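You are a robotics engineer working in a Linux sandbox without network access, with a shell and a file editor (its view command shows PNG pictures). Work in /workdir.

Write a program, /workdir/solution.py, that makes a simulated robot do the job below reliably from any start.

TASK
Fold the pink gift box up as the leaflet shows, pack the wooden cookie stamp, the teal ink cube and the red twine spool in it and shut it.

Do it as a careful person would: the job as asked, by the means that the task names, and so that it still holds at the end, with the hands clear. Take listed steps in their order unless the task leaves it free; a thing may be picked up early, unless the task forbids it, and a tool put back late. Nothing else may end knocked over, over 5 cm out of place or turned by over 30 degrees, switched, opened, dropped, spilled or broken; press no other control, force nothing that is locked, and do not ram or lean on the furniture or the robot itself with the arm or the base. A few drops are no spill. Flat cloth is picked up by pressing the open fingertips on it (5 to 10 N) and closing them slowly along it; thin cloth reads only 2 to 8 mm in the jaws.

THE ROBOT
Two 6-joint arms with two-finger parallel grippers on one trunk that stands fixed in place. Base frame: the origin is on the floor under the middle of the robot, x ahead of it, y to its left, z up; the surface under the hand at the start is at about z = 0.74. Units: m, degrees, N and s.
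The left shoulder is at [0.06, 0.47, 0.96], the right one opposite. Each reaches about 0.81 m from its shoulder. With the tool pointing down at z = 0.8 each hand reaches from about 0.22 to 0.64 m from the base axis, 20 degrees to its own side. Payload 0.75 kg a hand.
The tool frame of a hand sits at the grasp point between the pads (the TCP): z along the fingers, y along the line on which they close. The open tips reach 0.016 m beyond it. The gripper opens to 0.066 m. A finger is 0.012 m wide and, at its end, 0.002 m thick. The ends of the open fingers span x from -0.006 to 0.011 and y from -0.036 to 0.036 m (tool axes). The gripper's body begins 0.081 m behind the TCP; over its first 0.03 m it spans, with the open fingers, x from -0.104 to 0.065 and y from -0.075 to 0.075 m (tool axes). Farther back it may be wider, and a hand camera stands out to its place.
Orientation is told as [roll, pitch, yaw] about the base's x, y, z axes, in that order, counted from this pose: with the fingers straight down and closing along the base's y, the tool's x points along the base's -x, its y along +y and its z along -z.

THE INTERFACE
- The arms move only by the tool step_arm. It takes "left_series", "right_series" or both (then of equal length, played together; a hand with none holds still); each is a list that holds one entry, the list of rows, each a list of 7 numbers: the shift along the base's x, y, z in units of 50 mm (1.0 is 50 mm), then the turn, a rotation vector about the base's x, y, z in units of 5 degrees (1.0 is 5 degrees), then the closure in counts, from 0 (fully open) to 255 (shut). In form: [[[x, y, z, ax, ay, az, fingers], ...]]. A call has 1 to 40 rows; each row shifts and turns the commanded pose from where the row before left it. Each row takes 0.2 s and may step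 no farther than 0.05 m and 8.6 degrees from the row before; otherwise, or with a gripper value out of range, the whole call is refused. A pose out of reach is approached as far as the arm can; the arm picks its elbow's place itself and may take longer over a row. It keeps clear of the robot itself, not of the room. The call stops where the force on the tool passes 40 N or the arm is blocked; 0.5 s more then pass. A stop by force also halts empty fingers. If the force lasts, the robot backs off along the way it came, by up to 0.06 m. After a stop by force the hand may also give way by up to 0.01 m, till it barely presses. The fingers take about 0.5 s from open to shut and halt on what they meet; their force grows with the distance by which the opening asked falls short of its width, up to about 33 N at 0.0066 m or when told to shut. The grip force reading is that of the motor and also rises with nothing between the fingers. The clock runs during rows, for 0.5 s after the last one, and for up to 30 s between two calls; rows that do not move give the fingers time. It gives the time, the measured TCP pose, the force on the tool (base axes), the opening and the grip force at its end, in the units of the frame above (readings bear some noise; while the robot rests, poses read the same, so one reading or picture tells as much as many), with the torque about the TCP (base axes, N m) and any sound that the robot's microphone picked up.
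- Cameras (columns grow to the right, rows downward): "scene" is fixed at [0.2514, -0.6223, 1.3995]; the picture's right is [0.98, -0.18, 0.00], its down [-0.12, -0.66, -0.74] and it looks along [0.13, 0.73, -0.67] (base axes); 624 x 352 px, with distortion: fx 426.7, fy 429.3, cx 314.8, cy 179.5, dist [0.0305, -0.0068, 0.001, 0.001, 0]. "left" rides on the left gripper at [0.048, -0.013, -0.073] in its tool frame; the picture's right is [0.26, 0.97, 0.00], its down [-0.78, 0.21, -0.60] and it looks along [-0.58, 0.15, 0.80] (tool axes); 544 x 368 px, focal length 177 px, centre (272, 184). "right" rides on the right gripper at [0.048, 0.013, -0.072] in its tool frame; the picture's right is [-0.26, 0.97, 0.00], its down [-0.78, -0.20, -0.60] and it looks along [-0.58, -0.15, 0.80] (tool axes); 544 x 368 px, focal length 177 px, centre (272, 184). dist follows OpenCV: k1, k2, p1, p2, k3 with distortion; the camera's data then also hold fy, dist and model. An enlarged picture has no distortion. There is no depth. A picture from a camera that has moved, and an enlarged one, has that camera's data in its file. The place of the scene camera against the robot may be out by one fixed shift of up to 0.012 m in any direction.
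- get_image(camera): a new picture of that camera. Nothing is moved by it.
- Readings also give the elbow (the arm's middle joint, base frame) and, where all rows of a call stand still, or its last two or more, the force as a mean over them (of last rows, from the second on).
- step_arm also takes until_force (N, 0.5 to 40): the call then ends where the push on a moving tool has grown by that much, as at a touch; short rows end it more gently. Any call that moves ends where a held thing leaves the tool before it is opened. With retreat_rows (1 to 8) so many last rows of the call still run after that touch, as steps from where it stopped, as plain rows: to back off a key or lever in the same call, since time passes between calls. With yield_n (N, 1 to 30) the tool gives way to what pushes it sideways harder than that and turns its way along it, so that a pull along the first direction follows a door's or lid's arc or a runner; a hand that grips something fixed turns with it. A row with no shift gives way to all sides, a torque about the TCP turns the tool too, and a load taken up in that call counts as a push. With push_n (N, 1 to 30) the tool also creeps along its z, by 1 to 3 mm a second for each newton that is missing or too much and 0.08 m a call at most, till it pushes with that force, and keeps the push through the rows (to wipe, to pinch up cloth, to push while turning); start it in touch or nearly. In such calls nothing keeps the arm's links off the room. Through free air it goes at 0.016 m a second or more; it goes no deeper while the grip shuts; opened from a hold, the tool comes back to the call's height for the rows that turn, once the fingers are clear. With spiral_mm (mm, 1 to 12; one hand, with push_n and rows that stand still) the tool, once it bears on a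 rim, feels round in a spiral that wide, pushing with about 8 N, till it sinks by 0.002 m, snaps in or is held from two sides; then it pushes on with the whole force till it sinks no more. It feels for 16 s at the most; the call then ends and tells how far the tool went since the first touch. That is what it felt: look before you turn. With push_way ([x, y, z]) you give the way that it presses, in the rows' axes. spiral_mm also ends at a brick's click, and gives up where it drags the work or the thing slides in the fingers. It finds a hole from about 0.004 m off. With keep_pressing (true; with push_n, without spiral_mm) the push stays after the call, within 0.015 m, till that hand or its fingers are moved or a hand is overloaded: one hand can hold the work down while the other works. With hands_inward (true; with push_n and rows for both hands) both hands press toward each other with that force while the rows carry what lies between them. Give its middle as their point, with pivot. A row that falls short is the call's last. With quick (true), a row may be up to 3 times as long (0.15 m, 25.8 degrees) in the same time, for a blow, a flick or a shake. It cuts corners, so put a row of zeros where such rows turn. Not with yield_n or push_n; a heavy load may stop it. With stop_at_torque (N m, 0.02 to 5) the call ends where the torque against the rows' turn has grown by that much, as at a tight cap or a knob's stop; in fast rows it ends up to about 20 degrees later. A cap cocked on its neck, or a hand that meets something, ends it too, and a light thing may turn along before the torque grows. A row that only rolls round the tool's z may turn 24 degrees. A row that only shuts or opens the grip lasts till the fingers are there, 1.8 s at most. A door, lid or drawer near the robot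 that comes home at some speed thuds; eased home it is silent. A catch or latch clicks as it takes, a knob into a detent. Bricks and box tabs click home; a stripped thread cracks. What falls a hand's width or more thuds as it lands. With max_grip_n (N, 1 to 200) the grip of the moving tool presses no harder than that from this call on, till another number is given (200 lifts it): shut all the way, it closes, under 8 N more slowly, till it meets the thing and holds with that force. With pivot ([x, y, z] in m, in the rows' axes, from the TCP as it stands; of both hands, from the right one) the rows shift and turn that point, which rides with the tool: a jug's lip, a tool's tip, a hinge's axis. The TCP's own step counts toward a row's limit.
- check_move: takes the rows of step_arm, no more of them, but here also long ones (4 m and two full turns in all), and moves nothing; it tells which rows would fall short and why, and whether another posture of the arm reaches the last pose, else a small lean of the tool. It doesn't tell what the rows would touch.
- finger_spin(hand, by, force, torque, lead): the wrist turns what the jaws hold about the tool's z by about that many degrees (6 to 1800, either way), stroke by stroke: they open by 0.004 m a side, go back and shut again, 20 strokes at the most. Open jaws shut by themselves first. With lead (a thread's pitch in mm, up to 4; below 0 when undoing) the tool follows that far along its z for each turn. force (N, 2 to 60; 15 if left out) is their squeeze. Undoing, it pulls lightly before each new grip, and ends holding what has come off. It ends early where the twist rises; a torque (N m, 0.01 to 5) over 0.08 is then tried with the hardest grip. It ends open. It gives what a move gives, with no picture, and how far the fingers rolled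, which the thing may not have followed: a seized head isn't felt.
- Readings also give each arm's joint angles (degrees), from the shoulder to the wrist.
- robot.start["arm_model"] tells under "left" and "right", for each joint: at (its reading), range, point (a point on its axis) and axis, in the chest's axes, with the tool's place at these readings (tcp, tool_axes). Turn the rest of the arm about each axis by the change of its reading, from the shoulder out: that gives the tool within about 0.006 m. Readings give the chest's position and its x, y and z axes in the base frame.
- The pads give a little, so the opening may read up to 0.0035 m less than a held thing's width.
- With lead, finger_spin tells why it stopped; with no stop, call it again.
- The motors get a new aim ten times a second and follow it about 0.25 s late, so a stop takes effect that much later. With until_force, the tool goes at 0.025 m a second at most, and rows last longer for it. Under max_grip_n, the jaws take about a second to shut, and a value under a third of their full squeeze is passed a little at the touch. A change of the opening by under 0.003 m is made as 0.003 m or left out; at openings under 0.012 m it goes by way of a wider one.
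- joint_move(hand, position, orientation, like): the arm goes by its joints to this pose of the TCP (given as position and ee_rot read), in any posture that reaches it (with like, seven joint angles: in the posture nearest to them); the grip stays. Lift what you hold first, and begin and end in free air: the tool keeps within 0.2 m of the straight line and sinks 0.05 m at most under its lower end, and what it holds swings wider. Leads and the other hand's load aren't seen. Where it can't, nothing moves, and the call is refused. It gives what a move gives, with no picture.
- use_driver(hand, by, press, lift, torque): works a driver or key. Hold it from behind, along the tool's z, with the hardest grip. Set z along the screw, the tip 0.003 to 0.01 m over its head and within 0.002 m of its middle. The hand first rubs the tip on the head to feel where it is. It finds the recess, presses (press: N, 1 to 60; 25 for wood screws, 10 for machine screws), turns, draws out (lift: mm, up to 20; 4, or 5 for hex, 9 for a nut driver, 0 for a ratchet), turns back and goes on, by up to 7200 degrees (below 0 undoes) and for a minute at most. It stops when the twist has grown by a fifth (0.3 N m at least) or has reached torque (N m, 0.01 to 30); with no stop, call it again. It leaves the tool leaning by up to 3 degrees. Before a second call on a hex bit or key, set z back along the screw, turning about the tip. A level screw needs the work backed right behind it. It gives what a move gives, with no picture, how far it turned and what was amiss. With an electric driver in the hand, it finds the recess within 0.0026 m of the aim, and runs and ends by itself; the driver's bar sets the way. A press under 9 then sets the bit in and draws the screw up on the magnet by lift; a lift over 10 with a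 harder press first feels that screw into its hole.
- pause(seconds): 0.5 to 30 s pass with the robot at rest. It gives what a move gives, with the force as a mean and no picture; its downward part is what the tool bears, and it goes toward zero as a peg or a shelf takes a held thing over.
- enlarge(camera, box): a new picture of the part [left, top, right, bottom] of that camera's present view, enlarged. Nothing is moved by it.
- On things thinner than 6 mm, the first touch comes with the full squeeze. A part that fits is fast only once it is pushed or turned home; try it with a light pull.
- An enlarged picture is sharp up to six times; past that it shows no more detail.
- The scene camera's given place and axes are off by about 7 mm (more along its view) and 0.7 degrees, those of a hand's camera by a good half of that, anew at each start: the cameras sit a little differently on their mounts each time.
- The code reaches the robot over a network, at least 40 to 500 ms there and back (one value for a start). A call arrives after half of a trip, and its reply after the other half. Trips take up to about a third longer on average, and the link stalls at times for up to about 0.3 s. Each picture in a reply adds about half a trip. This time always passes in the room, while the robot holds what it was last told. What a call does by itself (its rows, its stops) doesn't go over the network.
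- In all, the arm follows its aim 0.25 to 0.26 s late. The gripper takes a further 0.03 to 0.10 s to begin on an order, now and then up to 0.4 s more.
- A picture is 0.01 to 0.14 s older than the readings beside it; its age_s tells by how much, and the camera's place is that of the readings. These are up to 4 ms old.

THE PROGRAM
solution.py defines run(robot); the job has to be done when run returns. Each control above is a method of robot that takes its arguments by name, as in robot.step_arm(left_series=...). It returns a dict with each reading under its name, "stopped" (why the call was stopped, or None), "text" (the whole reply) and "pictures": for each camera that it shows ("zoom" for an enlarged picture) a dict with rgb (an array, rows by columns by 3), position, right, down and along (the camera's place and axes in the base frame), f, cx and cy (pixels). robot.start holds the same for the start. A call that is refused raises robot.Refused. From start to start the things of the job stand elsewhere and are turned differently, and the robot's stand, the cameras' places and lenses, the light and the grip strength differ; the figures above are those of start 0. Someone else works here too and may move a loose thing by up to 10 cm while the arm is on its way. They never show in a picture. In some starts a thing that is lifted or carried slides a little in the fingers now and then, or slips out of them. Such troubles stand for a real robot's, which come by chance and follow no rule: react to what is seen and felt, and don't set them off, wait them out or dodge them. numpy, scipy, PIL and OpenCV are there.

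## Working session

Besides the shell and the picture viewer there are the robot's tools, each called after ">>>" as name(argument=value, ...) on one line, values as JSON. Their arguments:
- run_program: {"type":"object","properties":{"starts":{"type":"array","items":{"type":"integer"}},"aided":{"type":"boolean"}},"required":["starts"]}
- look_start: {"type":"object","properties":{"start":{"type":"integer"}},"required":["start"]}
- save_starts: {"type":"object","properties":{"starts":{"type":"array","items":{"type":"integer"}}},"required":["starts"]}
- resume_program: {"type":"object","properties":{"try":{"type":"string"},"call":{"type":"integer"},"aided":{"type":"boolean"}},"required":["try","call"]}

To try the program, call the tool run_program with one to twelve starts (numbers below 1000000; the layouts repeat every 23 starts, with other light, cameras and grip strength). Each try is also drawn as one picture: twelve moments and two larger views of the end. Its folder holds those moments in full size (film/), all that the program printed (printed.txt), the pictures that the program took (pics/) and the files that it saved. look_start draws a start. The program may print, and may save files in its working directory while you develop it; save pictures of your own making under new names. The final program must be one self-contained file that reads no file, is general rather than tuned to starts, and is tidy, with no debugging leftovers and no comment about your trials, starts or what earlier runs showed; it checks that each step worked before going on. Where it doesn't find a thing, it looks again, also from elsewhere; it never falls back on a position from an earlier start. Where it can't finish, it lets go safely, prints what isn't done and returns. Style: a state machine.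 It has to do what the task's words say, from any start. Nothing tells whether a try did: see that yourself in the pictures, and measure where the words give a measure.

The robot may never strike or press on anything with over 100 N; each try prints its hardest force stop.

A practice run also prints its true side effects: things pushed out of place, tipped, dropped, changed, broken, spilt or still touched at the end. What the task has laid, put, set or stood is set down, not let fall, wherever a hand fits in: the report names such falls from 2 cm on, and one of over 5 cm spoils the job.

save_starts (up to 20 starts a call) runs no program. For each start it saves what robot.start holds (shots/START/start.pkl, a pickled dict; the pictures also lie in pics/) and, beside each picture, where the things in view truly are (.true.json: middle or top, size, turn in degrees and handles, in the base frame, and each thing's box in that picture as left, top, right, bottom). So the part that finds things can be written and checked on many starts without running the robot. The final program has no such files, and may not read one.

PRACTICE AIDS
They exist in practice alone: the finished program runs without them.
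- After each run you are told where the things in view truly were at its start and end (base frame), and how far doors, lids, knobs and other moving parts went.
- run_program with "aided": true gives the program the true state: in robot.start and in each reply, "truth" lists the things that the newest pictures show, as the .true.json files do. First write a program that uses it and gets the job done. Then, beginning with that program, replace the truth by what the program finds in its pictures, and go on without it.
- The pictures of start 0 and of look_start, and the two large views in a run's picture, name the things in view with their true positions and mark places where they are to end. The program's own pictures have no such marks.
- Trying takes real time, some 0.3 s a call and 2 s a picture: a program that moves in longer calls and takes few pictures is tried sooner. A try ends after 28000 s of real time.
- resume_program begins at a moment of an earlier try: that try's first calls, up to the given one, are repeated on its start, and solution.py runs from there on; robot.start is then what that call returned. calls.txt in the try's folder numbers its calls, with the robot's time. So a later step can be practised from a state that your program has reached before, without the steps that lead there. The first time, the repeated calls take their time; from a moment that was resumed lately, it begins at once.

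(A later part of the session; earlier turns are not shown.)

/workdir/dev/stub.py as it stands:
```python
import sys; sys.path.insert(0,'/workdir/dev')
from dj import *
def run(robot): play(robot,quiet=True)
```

```bash
cd /workdir; cat src/f_moves.py | tail -n +331; ls runs/090_start73/pics | grep png | sed 's/_left.png/l/;s/_right.png/r/' | tr '\n' ' '
```

```text
def lid_courses(carton, side, height):
    """The fingers reach over a wing, one on each face, as far as the lid."""
    s = sign_of(side)
    for pitch, hand in product((10, 22), (1, -1)):
        pose = hand_at(carton.flap("lid"), (height, s * 55, 0), turn(Z, -s * pitch) @ Y * s, hand * Z)
        yield [Stance(backed(pose, 0.1), 0.05), Stance(pose, 0.05)]


def carry_courses(carton, places):
    """The fingers come down over the tuck, grip the lid, draw it upright and slide the box through some places."""
    stops = [carton.place]
    for place in places:
        stops += list(np.linspace(stops[-1], place, int(abs(place[2] - stops[-1][2]) / 0.4) + 2)[1:])
    leant = apply(inverse(carton.base) @ carton.flap("lid"), [0.12, 0, 0])[0] / MM
    for lean, hand in product((0, 22, 45, -22), (1, -1)):
        def holding(place, x, z, gap=0.0, out=0.0):
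            pose = hand_at(lying(*place), (x, 1.2 * lean, z), leaning(90, lean), hand * X)
            return Stance(backed(pose, out), gap)

        yield Course(start=[holding(stops[0], leant, 153, OPEN_GAP, 0.1)], down=[holding(stops[0], leant, 153, OPEN_GAP)],
                     upright=[holding(stops[0], 68, 153, 0.012)],
                     carry=[*(holding(stop, 70, 156) for stop in stops), holding(stops[-1], 70, 153)],
                     leave=[holding(stops[-1], leant, 153, OPEN_GAP, out) for out in (0, 0.1)])


def carry(body, carton, places):
    arm = body.left
    course = body.begin(arm, carry_courses(carton, places), carton, ["lid", "tuck", "left wing", "right wing"], 2)
    body.go({arm: course.down}, 0.08)
    body.go({arm: course.upright}, 0.04)
    body.settle(arm)
    body.squeeze(arm, 0, 6, max_grip_n=30)
    body.go({arm: course.carry}, 0.06, keep=True)
    body.squeeze(arm, 0.012, 3)
    body.go({arm: course.leave}, 0.1)


class Hold:
    """A hand that grips a panel of the box and keeps it down."""

    def __init__(self, body, arm, carton, panel):
        self.body, self.arm, self.carton, self.panel = body, arm, carton, panel
        self.grasp = inverse(carton.panel(panel)) @ arm.target

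    def pose(self, carton):
        return carton.panel(self.panel) @ self.grasp

    def take(self, poses, force=0, speed=0.05):
        self.body.move(self.arm, poses, speed, gap=0, push=-force * Z)

    def shift(self, old, new, force):
        """Slide the box over the table from one place to another, and bear down on it again."""
        grasp = inverse(lying(*old)) @ self.arm.target
        self.body.press(self.arm, -1 * Z)
        self.take([lying(*place) @ grasp for place in np.linspace(old, new, 5)[1:]], 1)
        self.body.press(self.arm, -force * Z)

    def let_go(self, way):
        self.body.press(self.arm, 0 * Z)
        self.body.squeeze(self.arm, 0.04, 3)
        self.body.move(self.arm, [backed(self.arm.target, way)])


def grip_lid(body, carton, side, force, height=48):
    """The right hand grips the lid from one side and bears down along it."""
    arm = body.right
    course = body.begin(arm, lid_courses(carton, side, height), carton, ["lid", side + " wing"])
    body.go({arm: course[1:]}, 0.06)
    body.settle(arm)
    body.squeeze(arm, 0, 7, max_grip_n=30)
    body.press(arm, -force * carton.flap("back")[:3, 0])
    return Hold(body, arm, carton, "lid")


def pull_upright(hold, carton, aim):
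    """Draw the upright lid to where the back wall has an angle, while the load keeps the base from sliding."""
    hold.take([hold.pose(carton.bent({"back": aim, "lid": 90 - aim}))], 12, 0.015)


def side_panels_of(side):
    return [f"{side} {name}" for name in ("outer", "top", "inner", "front ear", "back ear")]


def curl_side(body, hold, carton, side):
    """The holding hand tips the box so that a side's edge rises; the left hand gets under it and curls it up."""
    arm, s = body.left, sign_of(side)
    course = body.travel(arm, curl_courses(carton, side), carton, side_panels_of(side))
    level, pivot = hold.arm.target, carton.base @ frame([0, -s * 0.0933, 0])
    hold.take([pivot @ frame(axes=turn(X, s * 10)) @ inverse(pivot) @ level], 0, 0.03)
    try:
        body.go({arm: course[1:2]}, 0.06)
        body.settle(arm)
        body.go({arm: course[2:3]}, 0.04)
    finally:
        hold.take([level], 12, 0.03)
    body.go({arm: course[3:]}, 0.04)
    body.call("pause", seconds=4)
    body.go({arm: course[5:-1][::-1]}, 0.05)
    body.move(arm, [frame(carton.base[:3, 1] * s * 0.04 + 0.03 * Z) @ arm.target])


def roll_side(body, carton, side):
    """Fold a side's inner wall over the ears and pinch it till its tabs click."""
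    arm, clicks = body.left, body.clicks
    course = body.travel(arm, roll_courses(carton, side), carton, side_panels_of(side))
    body.go({arm: course.near}, 0.06)
    body.settle(arm)
    body.go({arm: course.push + course.fold}, 0.04, max_grip_n=200)
    body.call("pause", seconds=3)
    for force in (8, 12, 16, 16, 20, 20):
        body.go({arm: course.close}, 0.015)
        body.go({arm: [course.seat[0]._replace(gap=0)]}, 0.02)
        body.press(arm, -force * Z)
        body.go({arm: [stance._replace(gap=0, push=-force * Z) for stance in course.seat[1:]]}, 0.02)
        body.call("pause", seconds=2)
        body.press(arm, -3 * Z)
        body.squeeze(arm, 0.034, 3)
        if body.clicks >= clicks + 2:
            break
    body.move(arm, [course.seat[0].pose, backed(course.seat[0].pose, 0.08)], 0.08)


def rounding(angle, radius, off=0.0):
    """Where (mm, in a crease's frame) a fingertip pushes a flap of the lid, which gives way a little."""
    return turn(Y, -angle) @ [radius, 0, -2.5 - off] + [0, 0, 4 * np.sin(np.radians(max(angle, 0)))]


def round_courses(carton, name, skews, closing, radius=42):
    """One fingertip gets behind a flap of the lid and takes it round, while the other stays behind the lid."""
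    crease, rest = carton.crease(name), carton.angles[name]
    for skew, hand in product(skews, (1, -1)):
        def leading(angle, off=0.0, behind=7):
            tip = rounding(angle, radius, off)
            gap = max(tip[2] + behind, 0) * MM
            return Stance(hand_at(crease, tip, turn(Z, skew) @ X, hand * Z, hand * gap / 2), gap)

        first, last = leading(rest, 16), leading(0.45 * closing[-1], 0, 14)
        yield Course(
            start=[first._replace(pose=backed(first.pose, 0.05))], near=[first],
            push=[leading(angle) for angle in np.linspace(rest, 90, 7)],
            close=[leading(angle, 0, 2) for angle in closing],
            release=[*(leading(angle, 0, 3) for angle in closing[-2::-1]), leading(90, 0, 8), last],
            leave=[last._replace(pose=backed(last.pose, 0.06))])


def approach(body, arm, courses, carton, touched, still=None):
    """Bring a hand exactly to the near stance of the best of some courses, and give that course."""
    course = body.begin(arm, courses, carton, touched, still)
    body.go({arm: course.near}, 0.08)
    body.settle(arm)
    return course


def bend_tuck(body, carton):
    """Crease the tuck no further than leaves it spring to press on the front wall."""
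    arm = body.left
    course = approach(body, arm, round_courses(carton, "tuck", (0, 25, -25), (105, 120)), carton, ["tuck", "lid"], 10)
    body.follow(arm, [course.push[k] for k in (1, 1, 2, 2, 2, 3, 3, 4, 5, 6)] + course.close, 0.04, max_grip_n=200)
    body.call("pause", seconds=4)
    body.go({arm: course.release + course.leave}, 0.06)


def flatten_wing(body, arm, carton, side):
    """Pinch a wing flat on the lid, from behind the lid's plane on, and keep hold; gives the course for letting go."""
    name, skews = side + " wing", -sign_of(side) * np.array([0, 15, 30, 45])
    carton = carton.bent({name: min(carton.angles[name], -2)})
    courses = round_courses(carton, name, skews, (105, 120, 135, 150, 165, 178))
    course = approach(body, arm, courses, carton, [name, "lid"], 10)
    body.go({arm: course.push + course.close}, 0.04, max_grip_n=200)
    body.squeeze(arm, 0, 4)
    return course


def shut_courses(carton):
    """One fingertip takes the tuck round till the wings stop it; at a lid that stands ajar, both squeeze it round.
    The fingers grip the corner between lid and tuck and swing it down till the tuck is in; then the one on the lid
    presses it home."""
    rest = carton.angles["lid"]
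    ajar, top = rest > 30, min(rest, 42)
    radius = 24 if ajar else 38
    for steep, sideways, hand in product((38, 46), (0, 20, -20), (1, -1)):
        def leaned(place, tip, steep, offset):
            wrist = turn(slope(90 - steep), sideways) @ slope(-steep)
            return hand_at(place, tip, wrist, hand * slope(90 - steep), hand * offset)

        def leading(angle, off=0.0):
            tip = rounding(angle, radius, off)
            gap = np.clip((tip[2] + 9) * MM / np.cos(np.radians(steep)), 0, OPEN_GAP)
            return Stance(leaned(carton.crease("tuck"), tip, steep, gap / 2), gap)

        corner = turn(Y, -115) @ [radius, 0, -1.5]
        width = (corner[2] + 1.5) / np.cos(np.radians(steep))
        spot = [115, 0, 0] + corner - width * slope(90 - steep)

        def cornering(lid, steep=steep, gap=0.0, force=0.0):
            back = np.interp(lid, (top, 70), (carton.angles["back"], 90))
            pose = leaned(carton.bent({"back": back, "lid": lid}).flap("lid"), spot, steep, -(gap or width * MM) / 2)
            return Stance(pose, gap, -force * Z)

        last, gripping = cornering(90, 90, OPEN_GAP), (top, steep, width * MM + 0.003)
        if ajar:
            first = cornering(rest - 2, 56, OPEN_GAP)
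            push = [cornering(*shape) for shape in np.linspace((rest, 56, 0.05), gripping, 5)]
        else:
            first = leading(carton.angles["tuck"], 14)
            push = [*(leading(angle) for angle in np.linspace(carton.angles["tuck"], 100, 4)[1:]), cornering(*gripping)]
        yield Course(
            start=[first._replace(pose=backed(first.pose, 0.05))], near=[first], push=push,
            swing=[cornering(lid, force=4) for lid in np.linspace(top, 70, 7)],
            press=[cornering(71, steep + 18, width * MM + 0.008), cornering(74, steep + 34, OPEN_GAP),
                   cornering(80, 87, OPEN_GAP), last],
            leave=[last._replace(pose=raised(last.pose, 0.06))])


def grip_corner(body, carton):
    """The left hand takes the corner between lid and tuck; gives the course for shutting."""
    arm = body.left
    course = approach(body, arm, shut_courses(carton), carton, ["lid", "tuck"], 5)
    body.follow(arm, course.push, 0.04, 1.5)
    body.squeeze(arm, 0, 6, max_grip_n=10)
    return course


def swing_lid_shut(body, course):
    arm = body.left
    for stance in course.swing[::2] + course.press:
        body.go({arm: [stance]}, 0.04)
    for force in (12, 18, 24, 28):
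        height = arm.pose[2, 3]
        body.press(arm, -force * Z)
        body.call("pause", seconds=3)
        if force > 12 and height - arm.pose[2, 3] < 0.001:
            break
    body.press(arm, -3 * Z)
    body.go({arm: course.leave}, 0.05)


def steps_between(old, new):
    """Frames that lead from one to another in steps too short for anything to pass through the box unnoticed."""
    distance, angle = apart(old, new)
    count = int(max(distance / 0.025, angle / 10)) + 1
    return [blend(old, new, (k + 1) / count) for k in range(count)]


def transfer_course(item, grasp, places, height, slack=0.032):
    """The stances that take an item, in a grasp, through some frames of its top; it is carried at a height."""
    def holding(place, slack=0.0, out=0.0):
        return Stance(backed(place @ grasp, out), min(width + slack, OPEN_GAP))

    source, goal, (width, tall) = places[0], places[-1], bulk(item, places[0])
    way = [raised(place, TABLE + tall + height - place[2, 3]) for place in places]
    way[1:] = [place for old, new in zip(way, way[1:]) for place in steps_between(old, new)]
    return Course(start=[holding(source, OPEN_GAP, 0.07)], near=[holding(source, slack, 0.02)],
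                  grip=[holding(source, slack)], carry=[holding(place) for place in way],
                  lower=[holding(raised(goal, 0.012))], place=[holding(raised(goal, -0.001))],
                  leave=[holding(place, 0.009) for place in (goal, raised(goal, 0.03), way[-2])])


def grasp_at(heading, lean, hand):
    """Tip frame, in that of an item's top, with the fingers level on two sides of it."""
    return frame([0, 0, -0.011], hand_axes(heading, lean, 90 * hand))


def headings(item, place):
    return range(0, 360, 180 if bulk(item, place)[1] > ITEM_HEIGHT else 90 if item.width == item.size else 30)


def fetch_courses(item, source, relays):
    """The right hand brings an item to one of some relays: spots on the table, each with a turn of the item."""
    for relay, heading, lean, hand in product(relays, headings(item, source), (0, 15, 28, 40), (1, -1)):
        yield transfer_course(item, grasp_at(heading, lean, hand), [source, relayed(item, source, *relay)], 0.036)


def relayed(item, source, spot, spin):
    return frame([*spot, TABLE + bulk(item, source)[1]], turn(Z, spin) @ source[:3, :3])


def inside(carton, place):
    return (np.abs(apply(inverse(carton.base), place[:3, 3])[:2]) < [0.052, 0.08]).all()


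def stow_courses(item, source, carton):
    """The left hand sets an item on its spot in the box, leaning toward the front and clear of the lid."""
    def at(x, y):
        return carton.base @ frame([x * MM, y * MM, CARD + bulk(item, source)[1]], turn(Z, 180 - heading))

    side, (x, y) = np.sign(apply(inverse(carton.base), source[:3, 3])[1]), item.spot
    ways = product(([(x - 50, side * 100)], [(x - 50, side * 150)]), (0, 7), [0.032])
    if inside(carton, source):
        ways = product([[]], (-10, 0, 7, 14), (0.018, 0.01))
    for (bends, more, slack), heading, hand in product(ways, headings(item, source), (1, -1)):
        places = [source, *(at(*point) for point in (*bends, (x - 15, y), (x, y)))]
        yield transfer_course(item, grasp_at(heading, item.lean + more, hand), places, 0.078, slack)


def transfer(body, arm, course):
    """Tells whether an item was in the fingers up to its goal. Where its way is barred, it is taken back."""
    def holds():
        return abs(arm.gap - course.carry[0].gap) < 0.007

    body.go({arm: course.near}, 0.08)
    body.settle(arm)
    body.go({arm: course.grip}, 0.04)
    body.squeeze(arm, 0, 6, max_grip_n=25)
    way = [stance.pose for stance in course.grip + course.carry + course.lower]
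    try:
        for stretch in (way[1:-1], way[-1:]):
            if holds():
                body.move(arm, stretch, 0.09)
    except Trouble:
        if holds():
            body.move(arm, way[np.argmin([apart(pose, arm.pose)[0] for pose in way])::-1], 0.06)
        raise
    if not holds():
        body.squeeze(arm, course.grip[0].gap, 3)
        body.move(arm, [raised(arm.target, max(TABLE + 0.1 - arm.target[2, 3], 0))])
        return False
    body.settle(arm)
    body.move(arm, [course.place[0].pose], 0.03)
    body.squeeze(arm, course.leave[0].gap, 4)
    body.go({arm: course.leave}, 0.08)
    return True
000l 000r 000_scene.png 002_scene.png 004l 006r 016r 020r 024r 028r 033r 037r 041r 048l 052l 056l 061l 065l 069l 073l 077r 083l 097l 100l 121l 124l 155l 158l 162l 165l 176l 180l 183l 186l 204l 207l 210l 214l 234l 237l 241l 244l 261l 265l 268l 271l 288l 291l 295l 301r 310l 313l 316l 328l 344l 350l 355l 358l 361l 370l 380l 386l 409l 412l 416l 424l 427l 443l 458l 464l 477l 501l 510l 513l 526l 529l 532l 538r 554l 557l 569l 584l 610l 621r 624r 642l 645l 664l 669r 672r 691l 694l 713l 718r 721r 738l 741l 758l 763r 767r 772l 775l 792l 797r 801l 804l 823l 826l 832r 841l 865l 881r 894l 927l 
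```

```bash
cd /workdir; sed -n '150,390p' runs/090_start73/calls.txt | awk '{printf "%s:%s:%s ", $1,$2,substr($4,1,2)}' | fold -w 200 | head -24; python3 - <<'P'
import cv2,numpy as np
ns='158 176 180 204 207 210 234 237 261 288 310 328 344 350 355 370'.split()
a=[cv2.putText(cv2.resize(cv2.imread(f'/workdir/runs/090_start73/pics/{n}_left.png'),(340,230)),n,(3,16),0,.6,(0,255,255),2) for n in ns]
cv2.imwrite('/workdir/tmp/a.png',np.vstack([np.hstack(a[k:k+4]) for k in range(0,16,4)]))
P
```

```text
150:355.0:ge 151:359.2:st 152:360.6:pa 153:361.2:ge 154:363.2:st 155:364.4:st 156:365.8:st 157:367.1:st 158:368.4:st 159:369.8:st 160:371.4:st 161:374.2:st 162:376.7:st 163:380.6:pa 164:382.2:st 165:3
84.0:st 166:385.6:st 167:389.7:st 168:391.1:pa 169:391.6:ge 170:398.5:st 171:399.9:pa 172:400.3:ge 173:404.8:st 174:406.3:pa 175:406.7:ge 176:411.5:st 177:412.9:pa 178:413.3:ge 179:415.6:st 180:416.8:
st 181:418.1:st 182:419.5:st 183:420.9:st 184:422.2:st 185:423.9:st 186:425.2:st 187:426.7:st 188:428.3:st 189:430.3:st 190:431.9:st 191:433.5:st 192:435.5:st 193:439.9:st 194:441.1:jo 195:442.2:st 19
6:443.7:pa 197:444.2:ge 198:451.1:st 199:452.5:pa 200:452.9:ge 201:458.4:st 202:459.8:pa 203:460.3:ge 204:464.8:st 205:466.2:pa 206:466.7:ge 207:468.8:st 208:470.0:st 209:471.4:st 210:472.7:st 211:474
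.1:st 212:475.4:st 213:476.9:st 214:483.9:st 215:486.4:st 216:490.4:pa 217:492.5:st 218:494.1:st 219:495.7:st 220:499.9:st 221:501.4:pa 222:501.9:ge 223:508.8:st 224:510.3:pa 225:510.8:ge 226:516.5:st
 227:517.9:pa 228:518.3:ge 229:523.1:st 230:524.6:pa 231:525.2:ge 232:527.3:st 233:528.5:st 234:529.9:st 235:531.2:st 236:532.6:st 237:534.0:st 238:535.6:st 239:542.5:st 240:545.6:st 241:549.5:pa 242:
551.1:st 243:552.8:st 244:554.6:st 245:559.1:st 246:560.5:pa 247:561.1:ge 248:568.3:st 249:569.8:pa 250:570.2:ge 251:577.2:st 252:578.6:pa 253:579.0:ge 254:585.1:st 255:588.5:st 256:590.4:jo 257:593.0
:st 258:594.4:pa 259:594.8:ge 260:597.9:st 261:599.3:st 262:600.6:st 263:603.4:st 264:605.0:st 265:608.2:st 266:609.7:pa 267:610.3:ge 268:613.2:st 269:614.7:pa 270:615.2:ge 271:619.8:st 272:621.2:pa 2
73:621.6:ge 274:628.2:st 275:629.8:st 276:632.0:st 277:633.8:st 278:637.2:st 279:641.2:pa 280:643.8:st 281:646.0:st 282:652.0:st 283:653.5:pa 284:654.0:ge 285:660.2:st 286:661.9:st 287:663.3:st 288:66
4.6:st 289:666.0:st 290:669.5:st 291:671.2:st 292:674.1:pa 293:675.4:st 294:678.4:pa 295:684.4:pa 296:688.2:st 297:693.7:st 298:695.2:pa 299:695.7:ge 300:698.7:st 301:701.2:st 302:702.8:st 303:706.1:s
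t 304:707.5:pa 305:708.0:ge 306:712.1:st 307:713.9:st 308:715.4:pa 309:715.9:ge 310:718.5:st 311:720.0:pa 312:720.4:ge 313:724.5:st 314:726.0:pa 315:726.5:ge 316:733.7:st 317:735.1:st 318:736.7:st 319
:738.5:st 320:744.8:st 321:746.0:jo 322:747.2:st 323:748.6:pa 324:749.1:ge 325:755.7:st 326:757.1:st 327:758.6:st 328:760.1:st 329:763.5:st 330:764.7:jo 331:765.8:st 332:767.2:pa 333:767.8:ge 334:770.
1:st 335:771.8:st 336:773.3:st 337:775.3:st 338:776.7:pa 339:777.2:ge 340:782.7:st 341:784.2:st 342:785.8:st 343:787.6:st 344:792.1:st 345:793.4:st 346:794.7:st 347:802.1:st 348:803.5:st 349:811.8:st 
350:812.9:jo 351:814.1:st 352:815.9:st 353:817.3:st 354:818.7:st 355:820.1:st 356:823.9:st 357:828.8:pa 358:832.6:st 359:836.2:st 360:837.7:pa 361:838.2:ge 362:841.9:st 363:843.3:pa 364:843.7:ge 365:8
48.6:st 366:850.1:pa 367:850.5:ge 368:857.5:st 369:859.2:st 370:864.4:st 371:869.5:pa 372:873.2:st 373:876.8:st 374:878.3:pa 375:878.7:ge 376:882.5:st 377:884.0:pa 378:884.4:ge 379:893.2:st 380:895.3:
jo 381:898.5:st 382:900.3:st 383:901.7:st 384:903.1:st 385:904.4:st 386:910.0:st 387:915.0:pa 388:918.5:st 389:922.7:st 390:924.6:jo 
```

View /workdir/tmp/a.png

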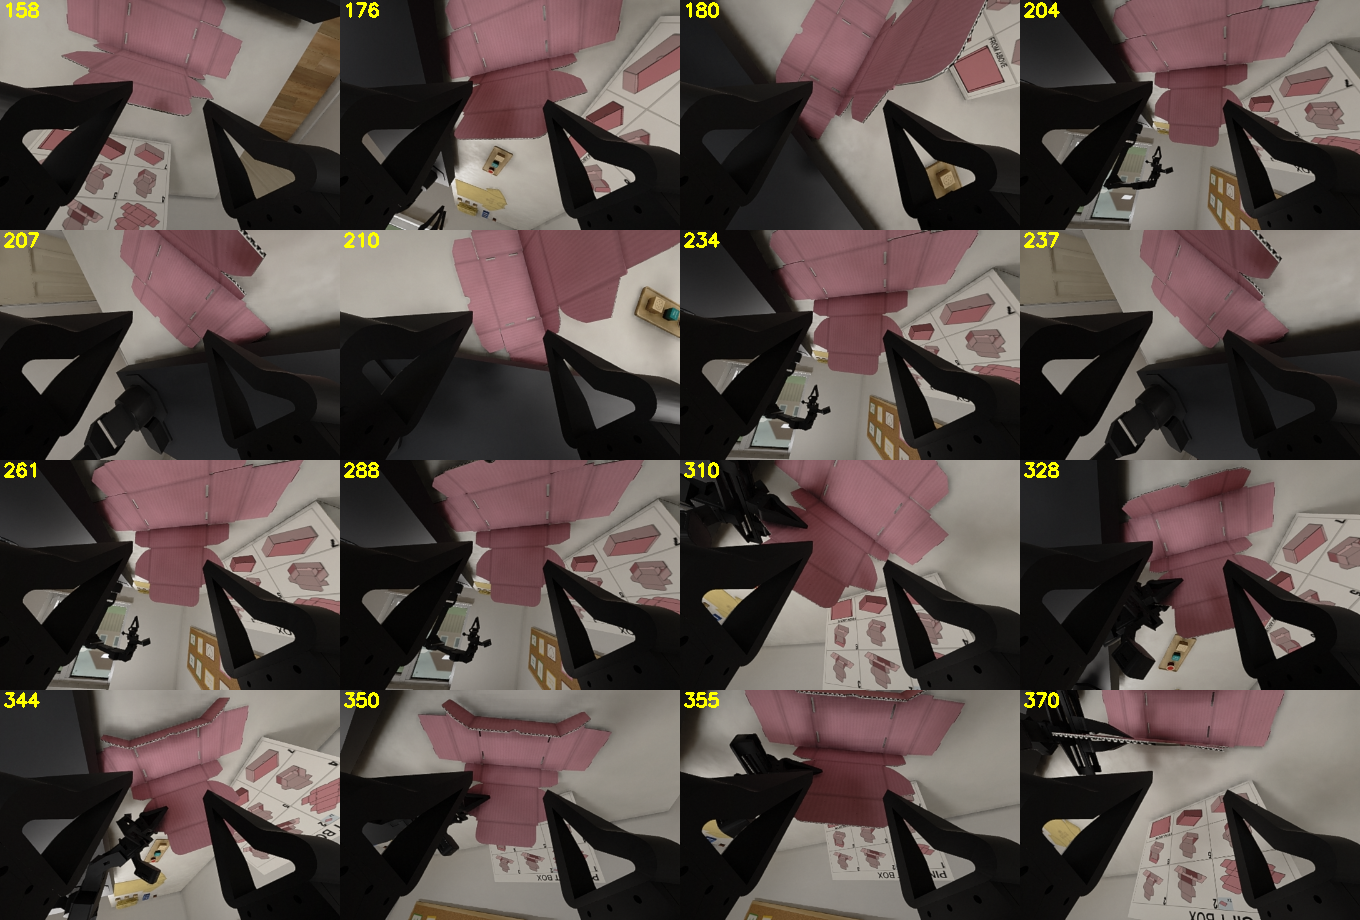

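```bash
cd /workdir; cp dev/stub.py solution.py; cat dev/seq.sh
```

```text
#!/bin/bash
# state sequence of runs, with repeats only
for d in "$@"; do echo -n "$(basename $d): "; awk '/^\[[0-9]+ [0-9]+s\]/{c[$3]++} END{split("find_box:1 lay_out:2 crease_wing:1 raise_back:1 crease_front:1 erect_front:1 set_front:1 fold_back_ear:2 fold_front_ear:2 curl_side:2 square_walls:4 roll_side:2 fetch_item:3 stow_item:3 crease_tuck:1 fold_right_wing:1 fold_left_wing:1 shut_lid:1",A," "); for(i=1;i<=18;i++){split(A[i],B,":"); if(c[B[1]]>B[2]) printf "%s=%d ",B[1],c[B[1]]} print ""}' $d/trace.txt; done
```

>>> run_program(starts=[73,75,79,80,81,82,83,84,85,86,87,88], aided=true)

```text
start 73: the program ran to its end; ended at 1731 s after 722 calls; force stops 1, the hardest at 40 N; side effects: none; picture: runs/091_start73/film.png
truly, at the start (base frame, m): pink gift box middle [0.305, 0.045, 0.741], turned -90.0 degrees; wooden cookie stamp middle [0.425, -0.234, 0.753], turned 170.0 degrees; pink gift box inside top [0.309, 0.045, 0.743], turned -90.0 degrees; teal ink cube middle [0.413, -0.308, 0.753], turned 170.0 degrees; red twine spool middle [0.4, -0.382, 0.753], turned 170.0 degrees; narrow kit tray middle [0.413, -0.308, 0.745], turned 170.0 degrees; pink gift box front wall middle [0.214, 0.045, 0.741], turned to 0.0 degrees (shut 90.0, open 0.0); pink gift box back wall middle [0.395, 0.045, 0.741], turned to -0.0 degrees (shut 90.0, open 0.0); pink gift box right outer wall middle [0.305, -0.08, 0.741], turned to -0.0 degrees (shut 90.0, open 0.0); pink gift box right front ear middle [0.215, -0.071, 0.741], turned to -0.0 degrees (shut 90.0, open 0.0); pink gift box left outer wall middle [0.305, 0.17, 0.741], turned to -0.0 degrees (shut 90.0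, open 0.0); pink gift box right back ear middle [0.394, -0.072, 0.741], turned to 0.0 degrees (shut 90.0, open 0.0); pink gift box left front ear middle [0.216, 0.161, 0.741], turned to -0.0 degrees (shut 90.0, open 0.0); pink gift box right wall top middle [0.304, -0.115, 0.741], turned to 0.0 degrees (shut 90.0, open 0.0); pink gift box left back ear middle [0.394, 0.161, 0.741], turned to 0.0 degrees (shut 90.0, open 0.0); pink gift box left wall top middle [0.305, 0.205, 0.741], turned to 0.0 degrees (shut 90.0, open 0.0)
truly, at the end (base frame, m): pink gift box right wall top middle [0.387, 0.3, 0.805], turned to 84.0 degrees (shut 90.0, open 0.0); pink gift box right lid wing middle [0.384, 0.287, 0.779], turned to 103.3 degrees (shut 90.0, open 0.0); pink gift box right outer wall middle [0.387, 0.303, 0.773], turned to 89.6 degrees (shut 90.0, open 0.0); pink gift box right inner wall middle [0.386, 0.296, 0.774], turned to 95.3 degrees (shut 90.0, open 0.0); pink gift box lid middle [0.372, 0.211, 0.802], turned to 91.5 degrees (shut 90.0, open 0.0); narrow kit tray middle [0.413, -0.309, 0.745], turned 170.0 degrees; pink gift box back wall middle [0.315, 0.22, 0.773], turned to 90.8 degrees (shut 90.0, open 0.0); pink gift box tuck flap middle [0.428, 0.202, 0.772], turned to 88.1 degrees (shut 90.0, open 0.0); pink gift box front wall middle [0.431, 0.202, 0.773], turned to 89.4 degrees (shut 90.0, open 0.0); pink gift box left wall top middle [0.359, 0.122, 0.805], turned to 81.5 degrees (shut 90.0, open 0.0); pink gift box left inner wall middle [0.359, 0.125, 0.775], turned to 97.8 degrees (shut 90.0, open 0.0); pink gift box left outer wall middle [0.358, 0.118, 0.773], turned to 89.6 degrees (shut 90.0, open 0.0)
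truly, parts that move: pink gift box front wall turns from 90 (shut) to 0 (open) degrees: 0 at the start, 0 to 154.5 on the way, 89.4 at the end; pink gift box back wall turns from 90 (shut) to 0 (open) degrees: -0 at the start, -0.1 to 91.2 on the way, 90.8 at the end; pink gift box right outer wall turns from 90 (shut) to 0 (open) degrees: -0 at the start, -0.1 to 90.5 on the way, 89.6 at the end; pink gift box right front ear turns from 90 (shut) to 0 (open) degrees: -0 at the start, -51.9 to 141 on the way, 89.5 at the end; pink gift box left outer wall turns from 90 (shut) to 0 (open) degrees: -0 at the start, -1.7 to 90.5 on the way, 89.6 at the end; pink gift box right back ear turns from 90 (shut) to 0 (open) degrees: 0 at the start, -1.2 to 160.7 on the way, 89.5 at the end; pink gift box left front ear turns from 90 (shut) to 0 (open) degrees: -0 at the start, -51.9 to 139.8 on the way, 89.5 at the end; pink gift box right wall top turns from 90 (shut) to 0 (open) degrees: 0 at the start, -0.3 to 99.4 on the way, 84 at the end
  [261] row 8 (left hand): the force on the tool passed its limit at 40 N (the readings are from a
fold_back_ear: a hand was stopped on its way
The box is packed and shut.
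[722 1730s] end, real 2536s

start 75: the program ran to its end; ended at 1468 s after 716 calls; force stops 0; side effects: none; picture: runs/091_start75/film.png
truly, at the start (base frame, m): pink gift box middle [0.39, 0.233, 0.741], turned -65.0 degrees; wooden cookie stamp middle [0.623, -0.14, 0.753], turned 97.0 degrees; pink gift box inside top [0.394, 0.234, 0.743], turned -65.0 degrees; teal ink cube middle [0.548, -0.15, 0.753], turned 97.0 degrees; red twine spool middle [0.474, -0.159, 0.753], turned 97.0 degrees; pink gift box front wall middle [0.308, 0.195, 0.741], turned to 0.0 degrees (shut 90.0, open 0.0); pink gift box right front ear middle [0.358, 0.09, 0.741], turned to -0.0 degrees (shut 90.0, open 0.0); pink gift box right outer wall middle [0.442, 0.119, 0.741], turned to -0.0 degrees (shut 90.0, open 0.0); pink gift box right wall top middle [0.457, 0.087, 0.741], turned to 0.0 degrees (shut 90.0, open 0.0); pink gift box left front ear middle [0.261, 0.301, 0.741], turned to -0.0 degrees (shut 90.0, open 0.0); pink gift box right inner wall middle [0.471, 0.056, 0.741], turned to 0.0 degrees (shut 90.0, open 0.0); pink gift box back wall middle [0.473, 0.27, 0.741], turned to -0.0 degrees (shut 90.0, open 0.0); pink gift box right back ear middle [0.52, 0.164, 0.741], turned to 0.0 degrees (shut 90.0, open 0.0); pink gift box left outer wall middle [0.339, 0.346, 0.741], turned to -0.0 degrees (shut 90.0, open 0.0); pink gift box left wall top middle [0.324, 0.378, 0.741], turned to 0.0 degrees (shut 90.0, open 0.0); pink gift box left back ear middle [0.423, 0.375, 0.741], turned to 0.0 degrees (shut 90.0, open 0.0)
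truly, at the end (base frame, m): pink gift box right wall top middle [0.379, 0.311, 0.805], turned to 81.2 degrees (shut 90.0, open 0.0); pink gift box right lid wing middle [0.376, 0.298, 0.779], turned to 103.3 degrees (shut 90.0, open 0.0); pink gift box right outer wall middle [0.379, 0.315, 0.773], turned to 89.6 degrees (shut 90.0, open 0.0); pink gift box right inner wall middle [0.378, 0.308, 0.775], turned to 98.1 degrees (shut 90.0, open 0.0); pink gift box lid middle [0.363, 0.223, 0.802], turned to 91.5 degrees (shut 90.0, open 0.0); pink gift box back wall middle [0.306, 0.232, 0.773], turned to 90.8 degrees (shut 90.0, open 0.0); pink gift box front wall middle [0.423, 0.213, 0.773], turned to 89.4 degrees (shut 90.0, open 0.0); pink gift box left wall top middle [0.35, 0.133, 0.805], turned to 87.8 degrees (shut 90.0, open 0.0); pink gift box left inner wall middle [0.35, 0.137, 0.774], turned to 91.5 degrees (shut 90.0, open 0.0); narrow kit tray middle [0.547, -0.15, 0.745], turned 97.0 degrees
truly, parts that move: pink gift box front wall turns from 90 (shut) to 0 (open) degrees: 0 at the start, 0 to 154.3 on the way, 89.4 at the end; pink gift box right front ear turns from 90 (shut) to 0 (open) degrees: -0 at the start, -51.1 to 144.4 on the way, 89.5 at the end; pink gift box right outer wall turns from 90 (shut) to 0 (open) degrees: -0 at the start, -0.1 to 90.5 on the way, 89.6 at the end; pink gift box right wall top turns from 90 (shut) to 0 (open) degrees: 0 at the start, -0.2 to 99.7 on the way, 81.2 at the end; pink gift box left front ear turns from 90 (shut) to 0 (open) degrees: -0 at the start, -51.1 to 139.6 on the way, 89.5 at the end; pink gift box right inner wall turns from 90 (shut) to 0 (open) degrees: 0 at the start, 0 to 112.8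 on the way, 98.1 at the end; pink gift box back wall turns from 90 (shut) to 0 (open) degrees: -0 at the start, -0.2 to 91.9 on the way, 90.8 at the end; pink gift box right back ear turns from 90 (shut) to 0 (open) degrees: 0 at the start, -2.6 to 149.8 on the way, 89.5 at the end
The box is packed and shut.
[716 1468s] end, real 2238s

start 79: the program ran to its end; ended at 1359 s after 702 calls; force stops 0; side effects: none; picture: runs/091_start79/film.png
truly, at the start (base frame, m): pink gift box middle [0.348, 0.214, 0.741], turned -71.0 degrees; wooden cookie stamp middle [0.472, -0.227, 0.753], turned 97.0 degrees; pink gift box inside top [0.351, 0.216, 0.743], turned -71.0 degrees; teal ink cube middle [0.398, -0.236, 0.753], turned 97.0 degrees; red twine spool middle [0.323, -0.245, 0.753], turned 97.0 degrees; pink gift box front wall middle [0.262, 0.185, 0.741], turned to 0.0 degrees (shut 90.0, open 0.0); pink gift box right front ear middle [0.301, 0.076, 0.741], turned to -0.0 degrees (shut 90.0, open 0.0); pink gift box right outer wall middle [0.388, 0.096, 0.741], turned to -0.0 degrees (shut 90.0, open 0.0); pink gift box right wall top middle [0.399, 0.063, 0.741], turned to 0.0 degrees (shut 90.0, open 0.0); pink gift box back wall middle [0.434, 0.243, 0.741], turned to -0.0 degrees (shut 90.0, open 0.0); pink gift box right back ear middle [0.47, 0.133, 0.741], turned to 0.0 degrees (shut 90.0, open 0.0); pink gift box right inner wall middle [0.41, 0.03, 0.741], turned to 0.0 degrees (shut 90.0, open 0.0); pink gift box left front ear middle [0.226, 0.296, 0.741], turned to -0.0 degrees (shut 90.0, open 0.0); pink gift box left outer wall middle [0.307, 0.333, 0.741], turned to -0.0 degrees (shut 90.0, open 0.0); narrow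 kit tray middle [0.398, -0.236, 0.745], turned 97.0 degrees; pink gift box left wall top middle [0.296, 0.366, 0.741], turned to 0.0 degrees (shut 90.0, open 0.0)
truly, at the end (base frame, m): pink gift box right wall top middle [0.384, 0.304, 0.805], turned to 89.4 degrees (shut 90.0, open 0.0); pink gift box right outer wall middle [0.384, 0.307, 0.773], turned to 89.6 degrees (shut 90.0, open 0.0); pink gift box right lid wing middle [0.38, 0.29, 0.779], turned to 103.2 degrees (shut 90.0, open 0.0); narrow kit tray middle [0.397, -0.235, 0.745], turned 97.0 degrees; pink gift box lid middle [0.368, 0.215, 0.802], turned to 91.5 degrees (shut 90.0, open 0.0); pink gift box back wall middle [0.311, 0.224, 0.773], turned to 90.8 degrees (shut 90.0, open 0.0); pink gift box front wall middle [0.428, 0.205, 0.773], turned to 89.5 degrees (shut 90.0, open 0.0); pink gift box left wall top middle [0.355, 0.126, 0.805], turned to 86.8 degrees (shut 90.0, open 0.0); pink gift box left inner wall middle [0.355, 0.129, 0.774], turned to 92.5 degrees (shut 90.0, open 0.0); pink gift box left outer wall middle [0.354, 0.122, 0.773], turned to 89.6 degrees (shut 90.0, open 0.0)
truly, parts that move: pink gift box front wall turns from 90 (shut) to 0 (open) degrees: 0 at the start, 0 to 153.8 on the way, 89.5 at the end; pink gift box right front ear turns from 90 (shut) to 0 (open) degrees: -0 at the start, -49.6 to 147.6 on the way, 89.5 at the end; pink gift box right outer wall turns from 90 (shut) to 0 (open) degrees: -0 at the start, -1.2 to 90.4 on the way, 89.6 at the end; pink gift box right wall top turns from 90 (shut) to 0 (open) degrees: 0 at the start, -0.3 to 99.4 on the way, 89.4 at the end; pink gift box back wall turns from 90 (shut) to 0 (open) degrees: -0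 at the start, -0 to 91.2 on the way, 90.8 at the end; pink gift box right back ear turns from 90 (shut) to 0 (open) degrees: 0 at the start, -1.3 to 160.3 on the way, 89.5 at the end; pink gift box right inner wall turns from 90 (shut) to 0 (open) degrees: 0 at the start, 0 to 105.2 on the way, 89.9 at the end; pink gift box left front ear turns from 90 (shut) to 0 (open) degrees: -0 at the start, -49.6 to 138.8 on the way, 89.5 at the end
The box is packed and shut.
[702 1359s] end, real 2167s

start 80: the program ran to its end; ended at 1499 s after 722 calls; force stops 0; side effects: none; picture: runs/091_start80/film.png
truly, at the start (base frame, m): pink gift box middle [0.273, 0.188, 0.741], turned -60.0 degrees; wooden cookie stamp middle [0.409, -0.237, 0.753], turned -63.0 degrees; pink gift box inside top [0.276, 0.19, 0.743], turned -60.0 degrees; teal ink cube middle [0.476, -0.203, 0.753], turned -63.0 degrees; red twine spool middle [0.543, -0.169, 0.753], turned -63.0 degrees; pink gift box right outer wall middle [0.335, 0.08, 0.741], turned to -0.0 degrees (shut 90.0, open 0.0); pink gift box right wall top middle [0.353, 0.05, 0.741], turned to 0.0 degrees (shut 90.0, open 0.0); pink gift box right back ear middle [0.408, 0.132, 0.741], turned to 0.0 degrees (shut 90.0, open 0.0); pink gift box right inner wall middle [0.37, 0.02, 0.741], turned to 0.0 degrees (shut 90.0, open 0.0); pink gift box right front ear middle [0.254, 0.043, 0.741], turned to -0.0 degrees (shut 90.0, open 0.0); pink gift box back wall middle [0.351, 0.233, 0.741], turned to -0.0 degrees (shut 90.0, open 0.0); pink gift box front wall middle [0.195, 0.143, 0.741], turned to 0.0 degrees (shut 90.0, open 0.0); pink gift box right lid wing middle [0.481, 0.187, 0.741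], turned to 0.0 degrees (shut 90.0, open 0.0); pink gift box lid middle [0.428, 0.278, 0.741], turned to -0.0 degrees (shut 90.0, open 0.0); narrow kit tray middle [0.476, -0.203, 0.745], turned -63.0 degrees; pink gift box left outer wall middle [0.21, 0.296, 0.741], turned to -0.0 degrees (shut 90.0, open 0.0)
truly, at the end (base frame, m): pink gift box right wall top middle [0.373, 0.319, 0.805], turned to 80.7 degrees (shut 90.0, open 0.0); pink gift box right lid wing middle [0.37, 0.306, 0.779], turned to 103.3 degrees (shut 90.0, open 0.0); pink gift box right outer wall middle [0.373, 0.323, 0.773], turned to 89.6 degrees (shut 90.0, open 0.0); pink gift box lid middle [0.362, 0.23, 0.802], turned to 91.5 degrees (shut 90.0, open 0.0); pink gift box back wall middle [0.305, 0.236, 0.773], turned to 90.8 degrees (shut 90.0, open 0.0); pink gift box front wall middle [0.422, 0.223, 0.773], turned to 89.3 degrees (shut 90.0, open 0.0); narrow kit tray middle [0.475, -0.203, 0.745], turned -63.0 degrees; pink gift box left wall top middle [0.353, 0.14, 0.805], turned to 81.2 degrees (shut 90.0, open 0.0); pink gift box left inner wall middle [0.353, 0.144, 0.775], turned to 98.0 degrees (shut 90.0, open 0.0); pink gift box left outer wall middle [0.353, 0.137, 0.773], turned to 89.6 degrees (shut 90.0, open 0.0)
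truly, parts that move: pink gift box right outer wall turns from 90 (shut) to 0 (open) degrees: -0 at the start, -0.5 to 90.4 on the way, 89.6 at the end; pink gift box right wall top turns from 90 (shut) to 0 (open) degrees: 0 at the start, -0.2 to 99.6 on the way, 80.7 at the end; pink gift box right back ear turns from 90 (shut) to 0 (open) degrees: 0 at the start, -1.5 to 145.3 on the way, 89.5 at the end; pink gift box right inner wall turns from 90 (shut) to 0 (open) degrees: 0 at the start, 0 to 110.2 on the way, 98.5 at the end; pink gift box right front ear turns from 90 (shut) to 0 (open) degrees: -0 at the start, -50.4 to 146.4 on the way, 89.5 at the end; pink gift box back wall turns from 90 (shut) to 0 (open) degrees: -0 at the start, -0 to 91.2 on the way, 90.8 at the end; pink gift box front wall turns from 90 (shut) to 0 (open) degrees: 0 at the start, 0 to 154.1 on the way, 89.3 at the end; pink gift box right lid wing turns from 90 (shut) to 0 (open) degrees: 0 at the start, -0.1 to 172 on the way, 103.3 at the end
The box is packed and shut.
[722 1498s] end, real 2353s

start 81: the program ran to its end; ended at 1371 s after 696 calls; force stops 0; side effects: none; picture: runs/091_start81/film.png
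truly, at the start (base frame, m): pink gift box middle [0.322, 0.173, 0.741], turned -59.0 degrees; wooden cookie stamp middle [0.501, -0.157, 0.753], turned 132.0 degrees; pink gift box inside top [0.325, 0.175, 0.743], turned -59.0 degrees; teal ink cube middle [0.446, -0.207, 0.753], turned 132.0 degrees; red twine spool middle [0.39, -0.257, 0.753], turned 132.0 degrees; pink gift box front wall middle [0.245, 0.126, 0.741], turned to 0.0 degrees (shut 90.0, open 0.0); pink gift box right outer wall middle [0.387, 0.066, 0.741], turned to -0.0 degrees (shut 90.0, open 0.0); pink gift box back wall middle [0.399, 0.22, 0.741], turned to -0.0 degrees (shut 90.0, open 0.0); pink gift box right front ear middle [0.306, 0.027, 0.741], turned to -0.0 degrees (shut 90.0, open 0.0); pink gift box right wall top middle [0.405, 0.036, 0.741], turned to 0.0 degrees (shut 90.0, open 0.0); pink gift box right back ear middle [0.458, 0.12, 0.741], turned to 0.0 degrees (shut 90.0, open 0.0); pink gift box left outer wall middle [0.257, 0.279, 0.741], turned to -0.0 degrees (shut 90.0, open 0.0); pink gift box left front ear middle [0.185, 0.225, 0.741], turned to -0.0 degrees (shut 90.0, open 0.0); pink gift box right inner wall middle [0.423, 0.007, 0.741], turned to 0.0 degrees (shut 90.0, open 0.0); pink gift box left back ear middle [0.337, 0.318, 0.741], turned to 0.0 degrees (shut 90.0, open 0.0); pink gift box left wall top middle [0.239, 0.309, 0.741], turned to 0.0 degrees (shut 90.0, open 0.0)
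truly, at the end (base frame, m): pink gift box right wall top middle [0.378, 0.316, 0.805], turned to 85.0 degrees (shut 90.0, open 0.0); pink gift box right lid wing middle [0.375, 0.302, 0.779], turned to 103.3 degrees (shut 90.0, open 0.0); pink gift box right outer wall middle [0.378, 0.319, 0.773], turned to 89.6 degrees (shut 90.0, open 0.0); pink gift box lid middle [0.364, 0.226, 0.802], turned to 91.4 degrees (shut 90.0, open 0.0); pink gift box back wall middle [0.307, 0.235, 0.773], turned to 90.9 degrees (shut 90.0, open 0.0); narrow kit tray middle [0.445, -0.207, 0.745], turned 132.0 degrees; pink gift box front wall middle [0.423, 0.217, 0.773], turned to 89.4 degrees (shut 90.0, open 0.0); pink gift box left wall top middle [0.351, 0.137, 0.804], turned to 92.6 degrees (shut 90.0, open 0.0); pink gift box left inner wall middle [0.351, 0.141, 0.773], turned to 86.8 degrees (shut 90.0, open 0.0); pink gift box left outer wall middle [0.35, 0.134, 0.773], turned to 89.6 degrees (shut 90.0, open 0.0)
truly, parts that move: pink gift box front wall turns from 90 (shut) to 0 (open) degrees: 0 at the start, 0 to 154 on the way, 89.4 at the end; pink gift box right outer wall turns from 90 (shut) to 0 (open) degrees: -0 at the start, -0 to 90.5 on the way, 89.6 at the end; pink gift box back wall turns from 90 (shut) to 0 (open) degrees: -0 at the start, -0 to 91.2 on the way, 90.9 at the end; pink gift box right front ear turns from 90 (shut) to 0 (open) degrees: -0 at the start, -50.2 to 152.8 on the way, 89.5 at the end; pink gift box right wall top turns from 90 (shut) to 0 (open) degrees: 0 at the start, -0.3 to 99.5 on the way, 85 at the end; pink gift box right back ear turns from 90 (shut) to 0 (open) degrees: 0 at the start, -1.4 to 151.9 on the way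, 89.5 at the end; pink gift box left outer wall turns from 90 (shut) to 0 (open) degrees: -0 at the start, -0.1 to 90.4 on the way, 89.6 at the end; pink gift box left front ear turns from 90 (shut) to 0 (open) degrees: -0 at the start, -50.2 to 141.6 on the way, 89.5 at the end
The box is packed and shut.
[696 1370s] end, real 2084s

start 82: the program ran to its end; ended at 1518 s after 710 calls; force stops 0; side effects: none; picture: runs/091_start82/film.png
truly, at the start (base frame, m): pink gift box middle [0.37, 0.134, 0.741], turned -61.0 degrees; wooden cookie stamp middle [0.403, -0.183, 0.753], turned -64.0 degrees; pink gift box inside top [0.373, 0.136, 0.743], turned -61.0 degrees; teal ink cube middle [0.471, -0.15, 0.753], turned -64.0 degrees; red twine spool middle [0.538, -0.118, 0.753], turned -64.0 degrees; pink gift box front wall middle [0.291, 0.09, 0.741], turned to 0.0 degrees (shut 90.0, open 0.0); pink gift box right front ear middle [0.349, -0.011, 0.741], turned to -0.0 degrees (shut 90.0, open 0.0); narrow kit tray middle [0.471, -0.15, 0.745], turned -64.0 degrees; pink gift box left outer wall middle [0.309, 0.243, 0.741], turned to -0.0 degrees (shut 90.0, open 0.0); pink gift box left front ear middle [0.235, 0.192, 0.741], turned to -0.0 degrees (shut 90.0, open 0.0); pink gift box back wall middle [0.449, 0.179, 0.741], turned to -0.0 degrees (shut 90.0, open 0.0); pink gift box right inner wall middle [0.465, -0.035, 0.741], turned to 0.0 degrees (shut 90.0, open 0.0); pink gift box right outer wall middle [0.431, 0.025, 0.741], turned to -0.0 degrees (shut 90.0, open 0.0); pink gift box right wall top middle [0.448, -0.005, 0.741], turned to 0.0 degrees (shut 90.0, open 0.0); pink gift box left wall top middle [0.292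, 0.274, 0.741], turned to 0.0 degrees (shut 90.0, open 0.0); pink gift box left back ear middle [0.391, 0.279, 0.741], turned to 0.0 degrees (shut 90.0, open 0.0)
truly, at the end (base frame, m): pink gift box right wall top middle [0.377, 0.307, 0.805], turned to 82.4 degrees (shut 90.0, open 0.0); pink gift box right lid wing middle [0.374, 0.293, 0.779], turned to 103.2 degrees (shut 90.0, open 0.0); pink gift box right outer wall middle [0.377, 0.31, 0.773], turned to 89.6 degrees (shut 90.0, open 0.0); pink gift box right inner wall middle [0.376, 0.303, 0.774], turned to 96.9 degrees (shut 90.0, open 0.0); pink gift box lid middle [0.362, 0.218, 0.802], turned to 91.5 degrees (shut 90.0, open 0.0); pink gift box back wall middle [0.305, 0.227, 0.773], turned to 90.8 degrees (shut 90.0, open 0.0); pink gift box front wall middle [0.421, 0.208, 0.773], turned to 89.4 degrees (shut 90.0, open 0.0); pink gift box left wall top middle [0.348, 0.128, 0.805], turned to 80.4 degrees (shut 90.0, open 0.0); pink gift box left lid wing middle [0.349, 0.142, 0.779], turned to 103.2 degrees (shut 90.0, open 0.0); narrow kit tray middle [0.47, -0.151, 0.745], turned -64.0 degrees; pink gift box left inner wall middle [0.349, 0.132, 0.775], turned to 98.8 degrees (shut 90.0, open 0.0); pink gift box left outer wall middle [0.347, 0.125, 0.773], turned to 89.6 degrees (shut 90.0, open 0.0)
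truly, parts that move: pink gift box front wall turns from 90 (shut) to 0 (open) degrees: 0 at the start, 0 to 153.8 on the way, 89.4 at the end; pink gift box right front ear turns from 90 (shut) to 0 (open) degrees: -0 at the start, -49.6 to 141.4 on the way, 89.5 at the end; pink gift box left outer wall turns from 90 (shut) to 0 (open) degrees: -0 at the start, -0 to 90.4 on the way, 89.6 at the end; pink gift box left front ear turns from 90 (shut) to 0 (open) degrees: -0 at the start, -49.6 to 138.1 on the way, 89.5 at the end; pink gift box back wall turns from 90 (shut) to 0 (open) degrees: -0 at the start, -0 to 91.2 on the way, 90.8 at the end; pink gift box right inner wall turns from 90 (shut) to 0 (open) degrees: 0 at the start, 0 to 109.4 on the way, 96.9 at the end; pink gift box right outer wall turns from 90 (shut) to 0 (open) degrees: -0 at the start, -4.9 to 90.4 on the way, 89.6 at the end; pink gift box right wall top turns from 90 (shut) to 0 (open) degrees: 0 at the start, -0.3 to 99.7 on the way, 82.4 at the end
The box is packed and shut.
[710 1518s] end, real 2313s

start 83: the program ran to its end; ended at 1667 s after 802 calls; force stops 0; side effects: none; picture: runs/091_start83/film.png
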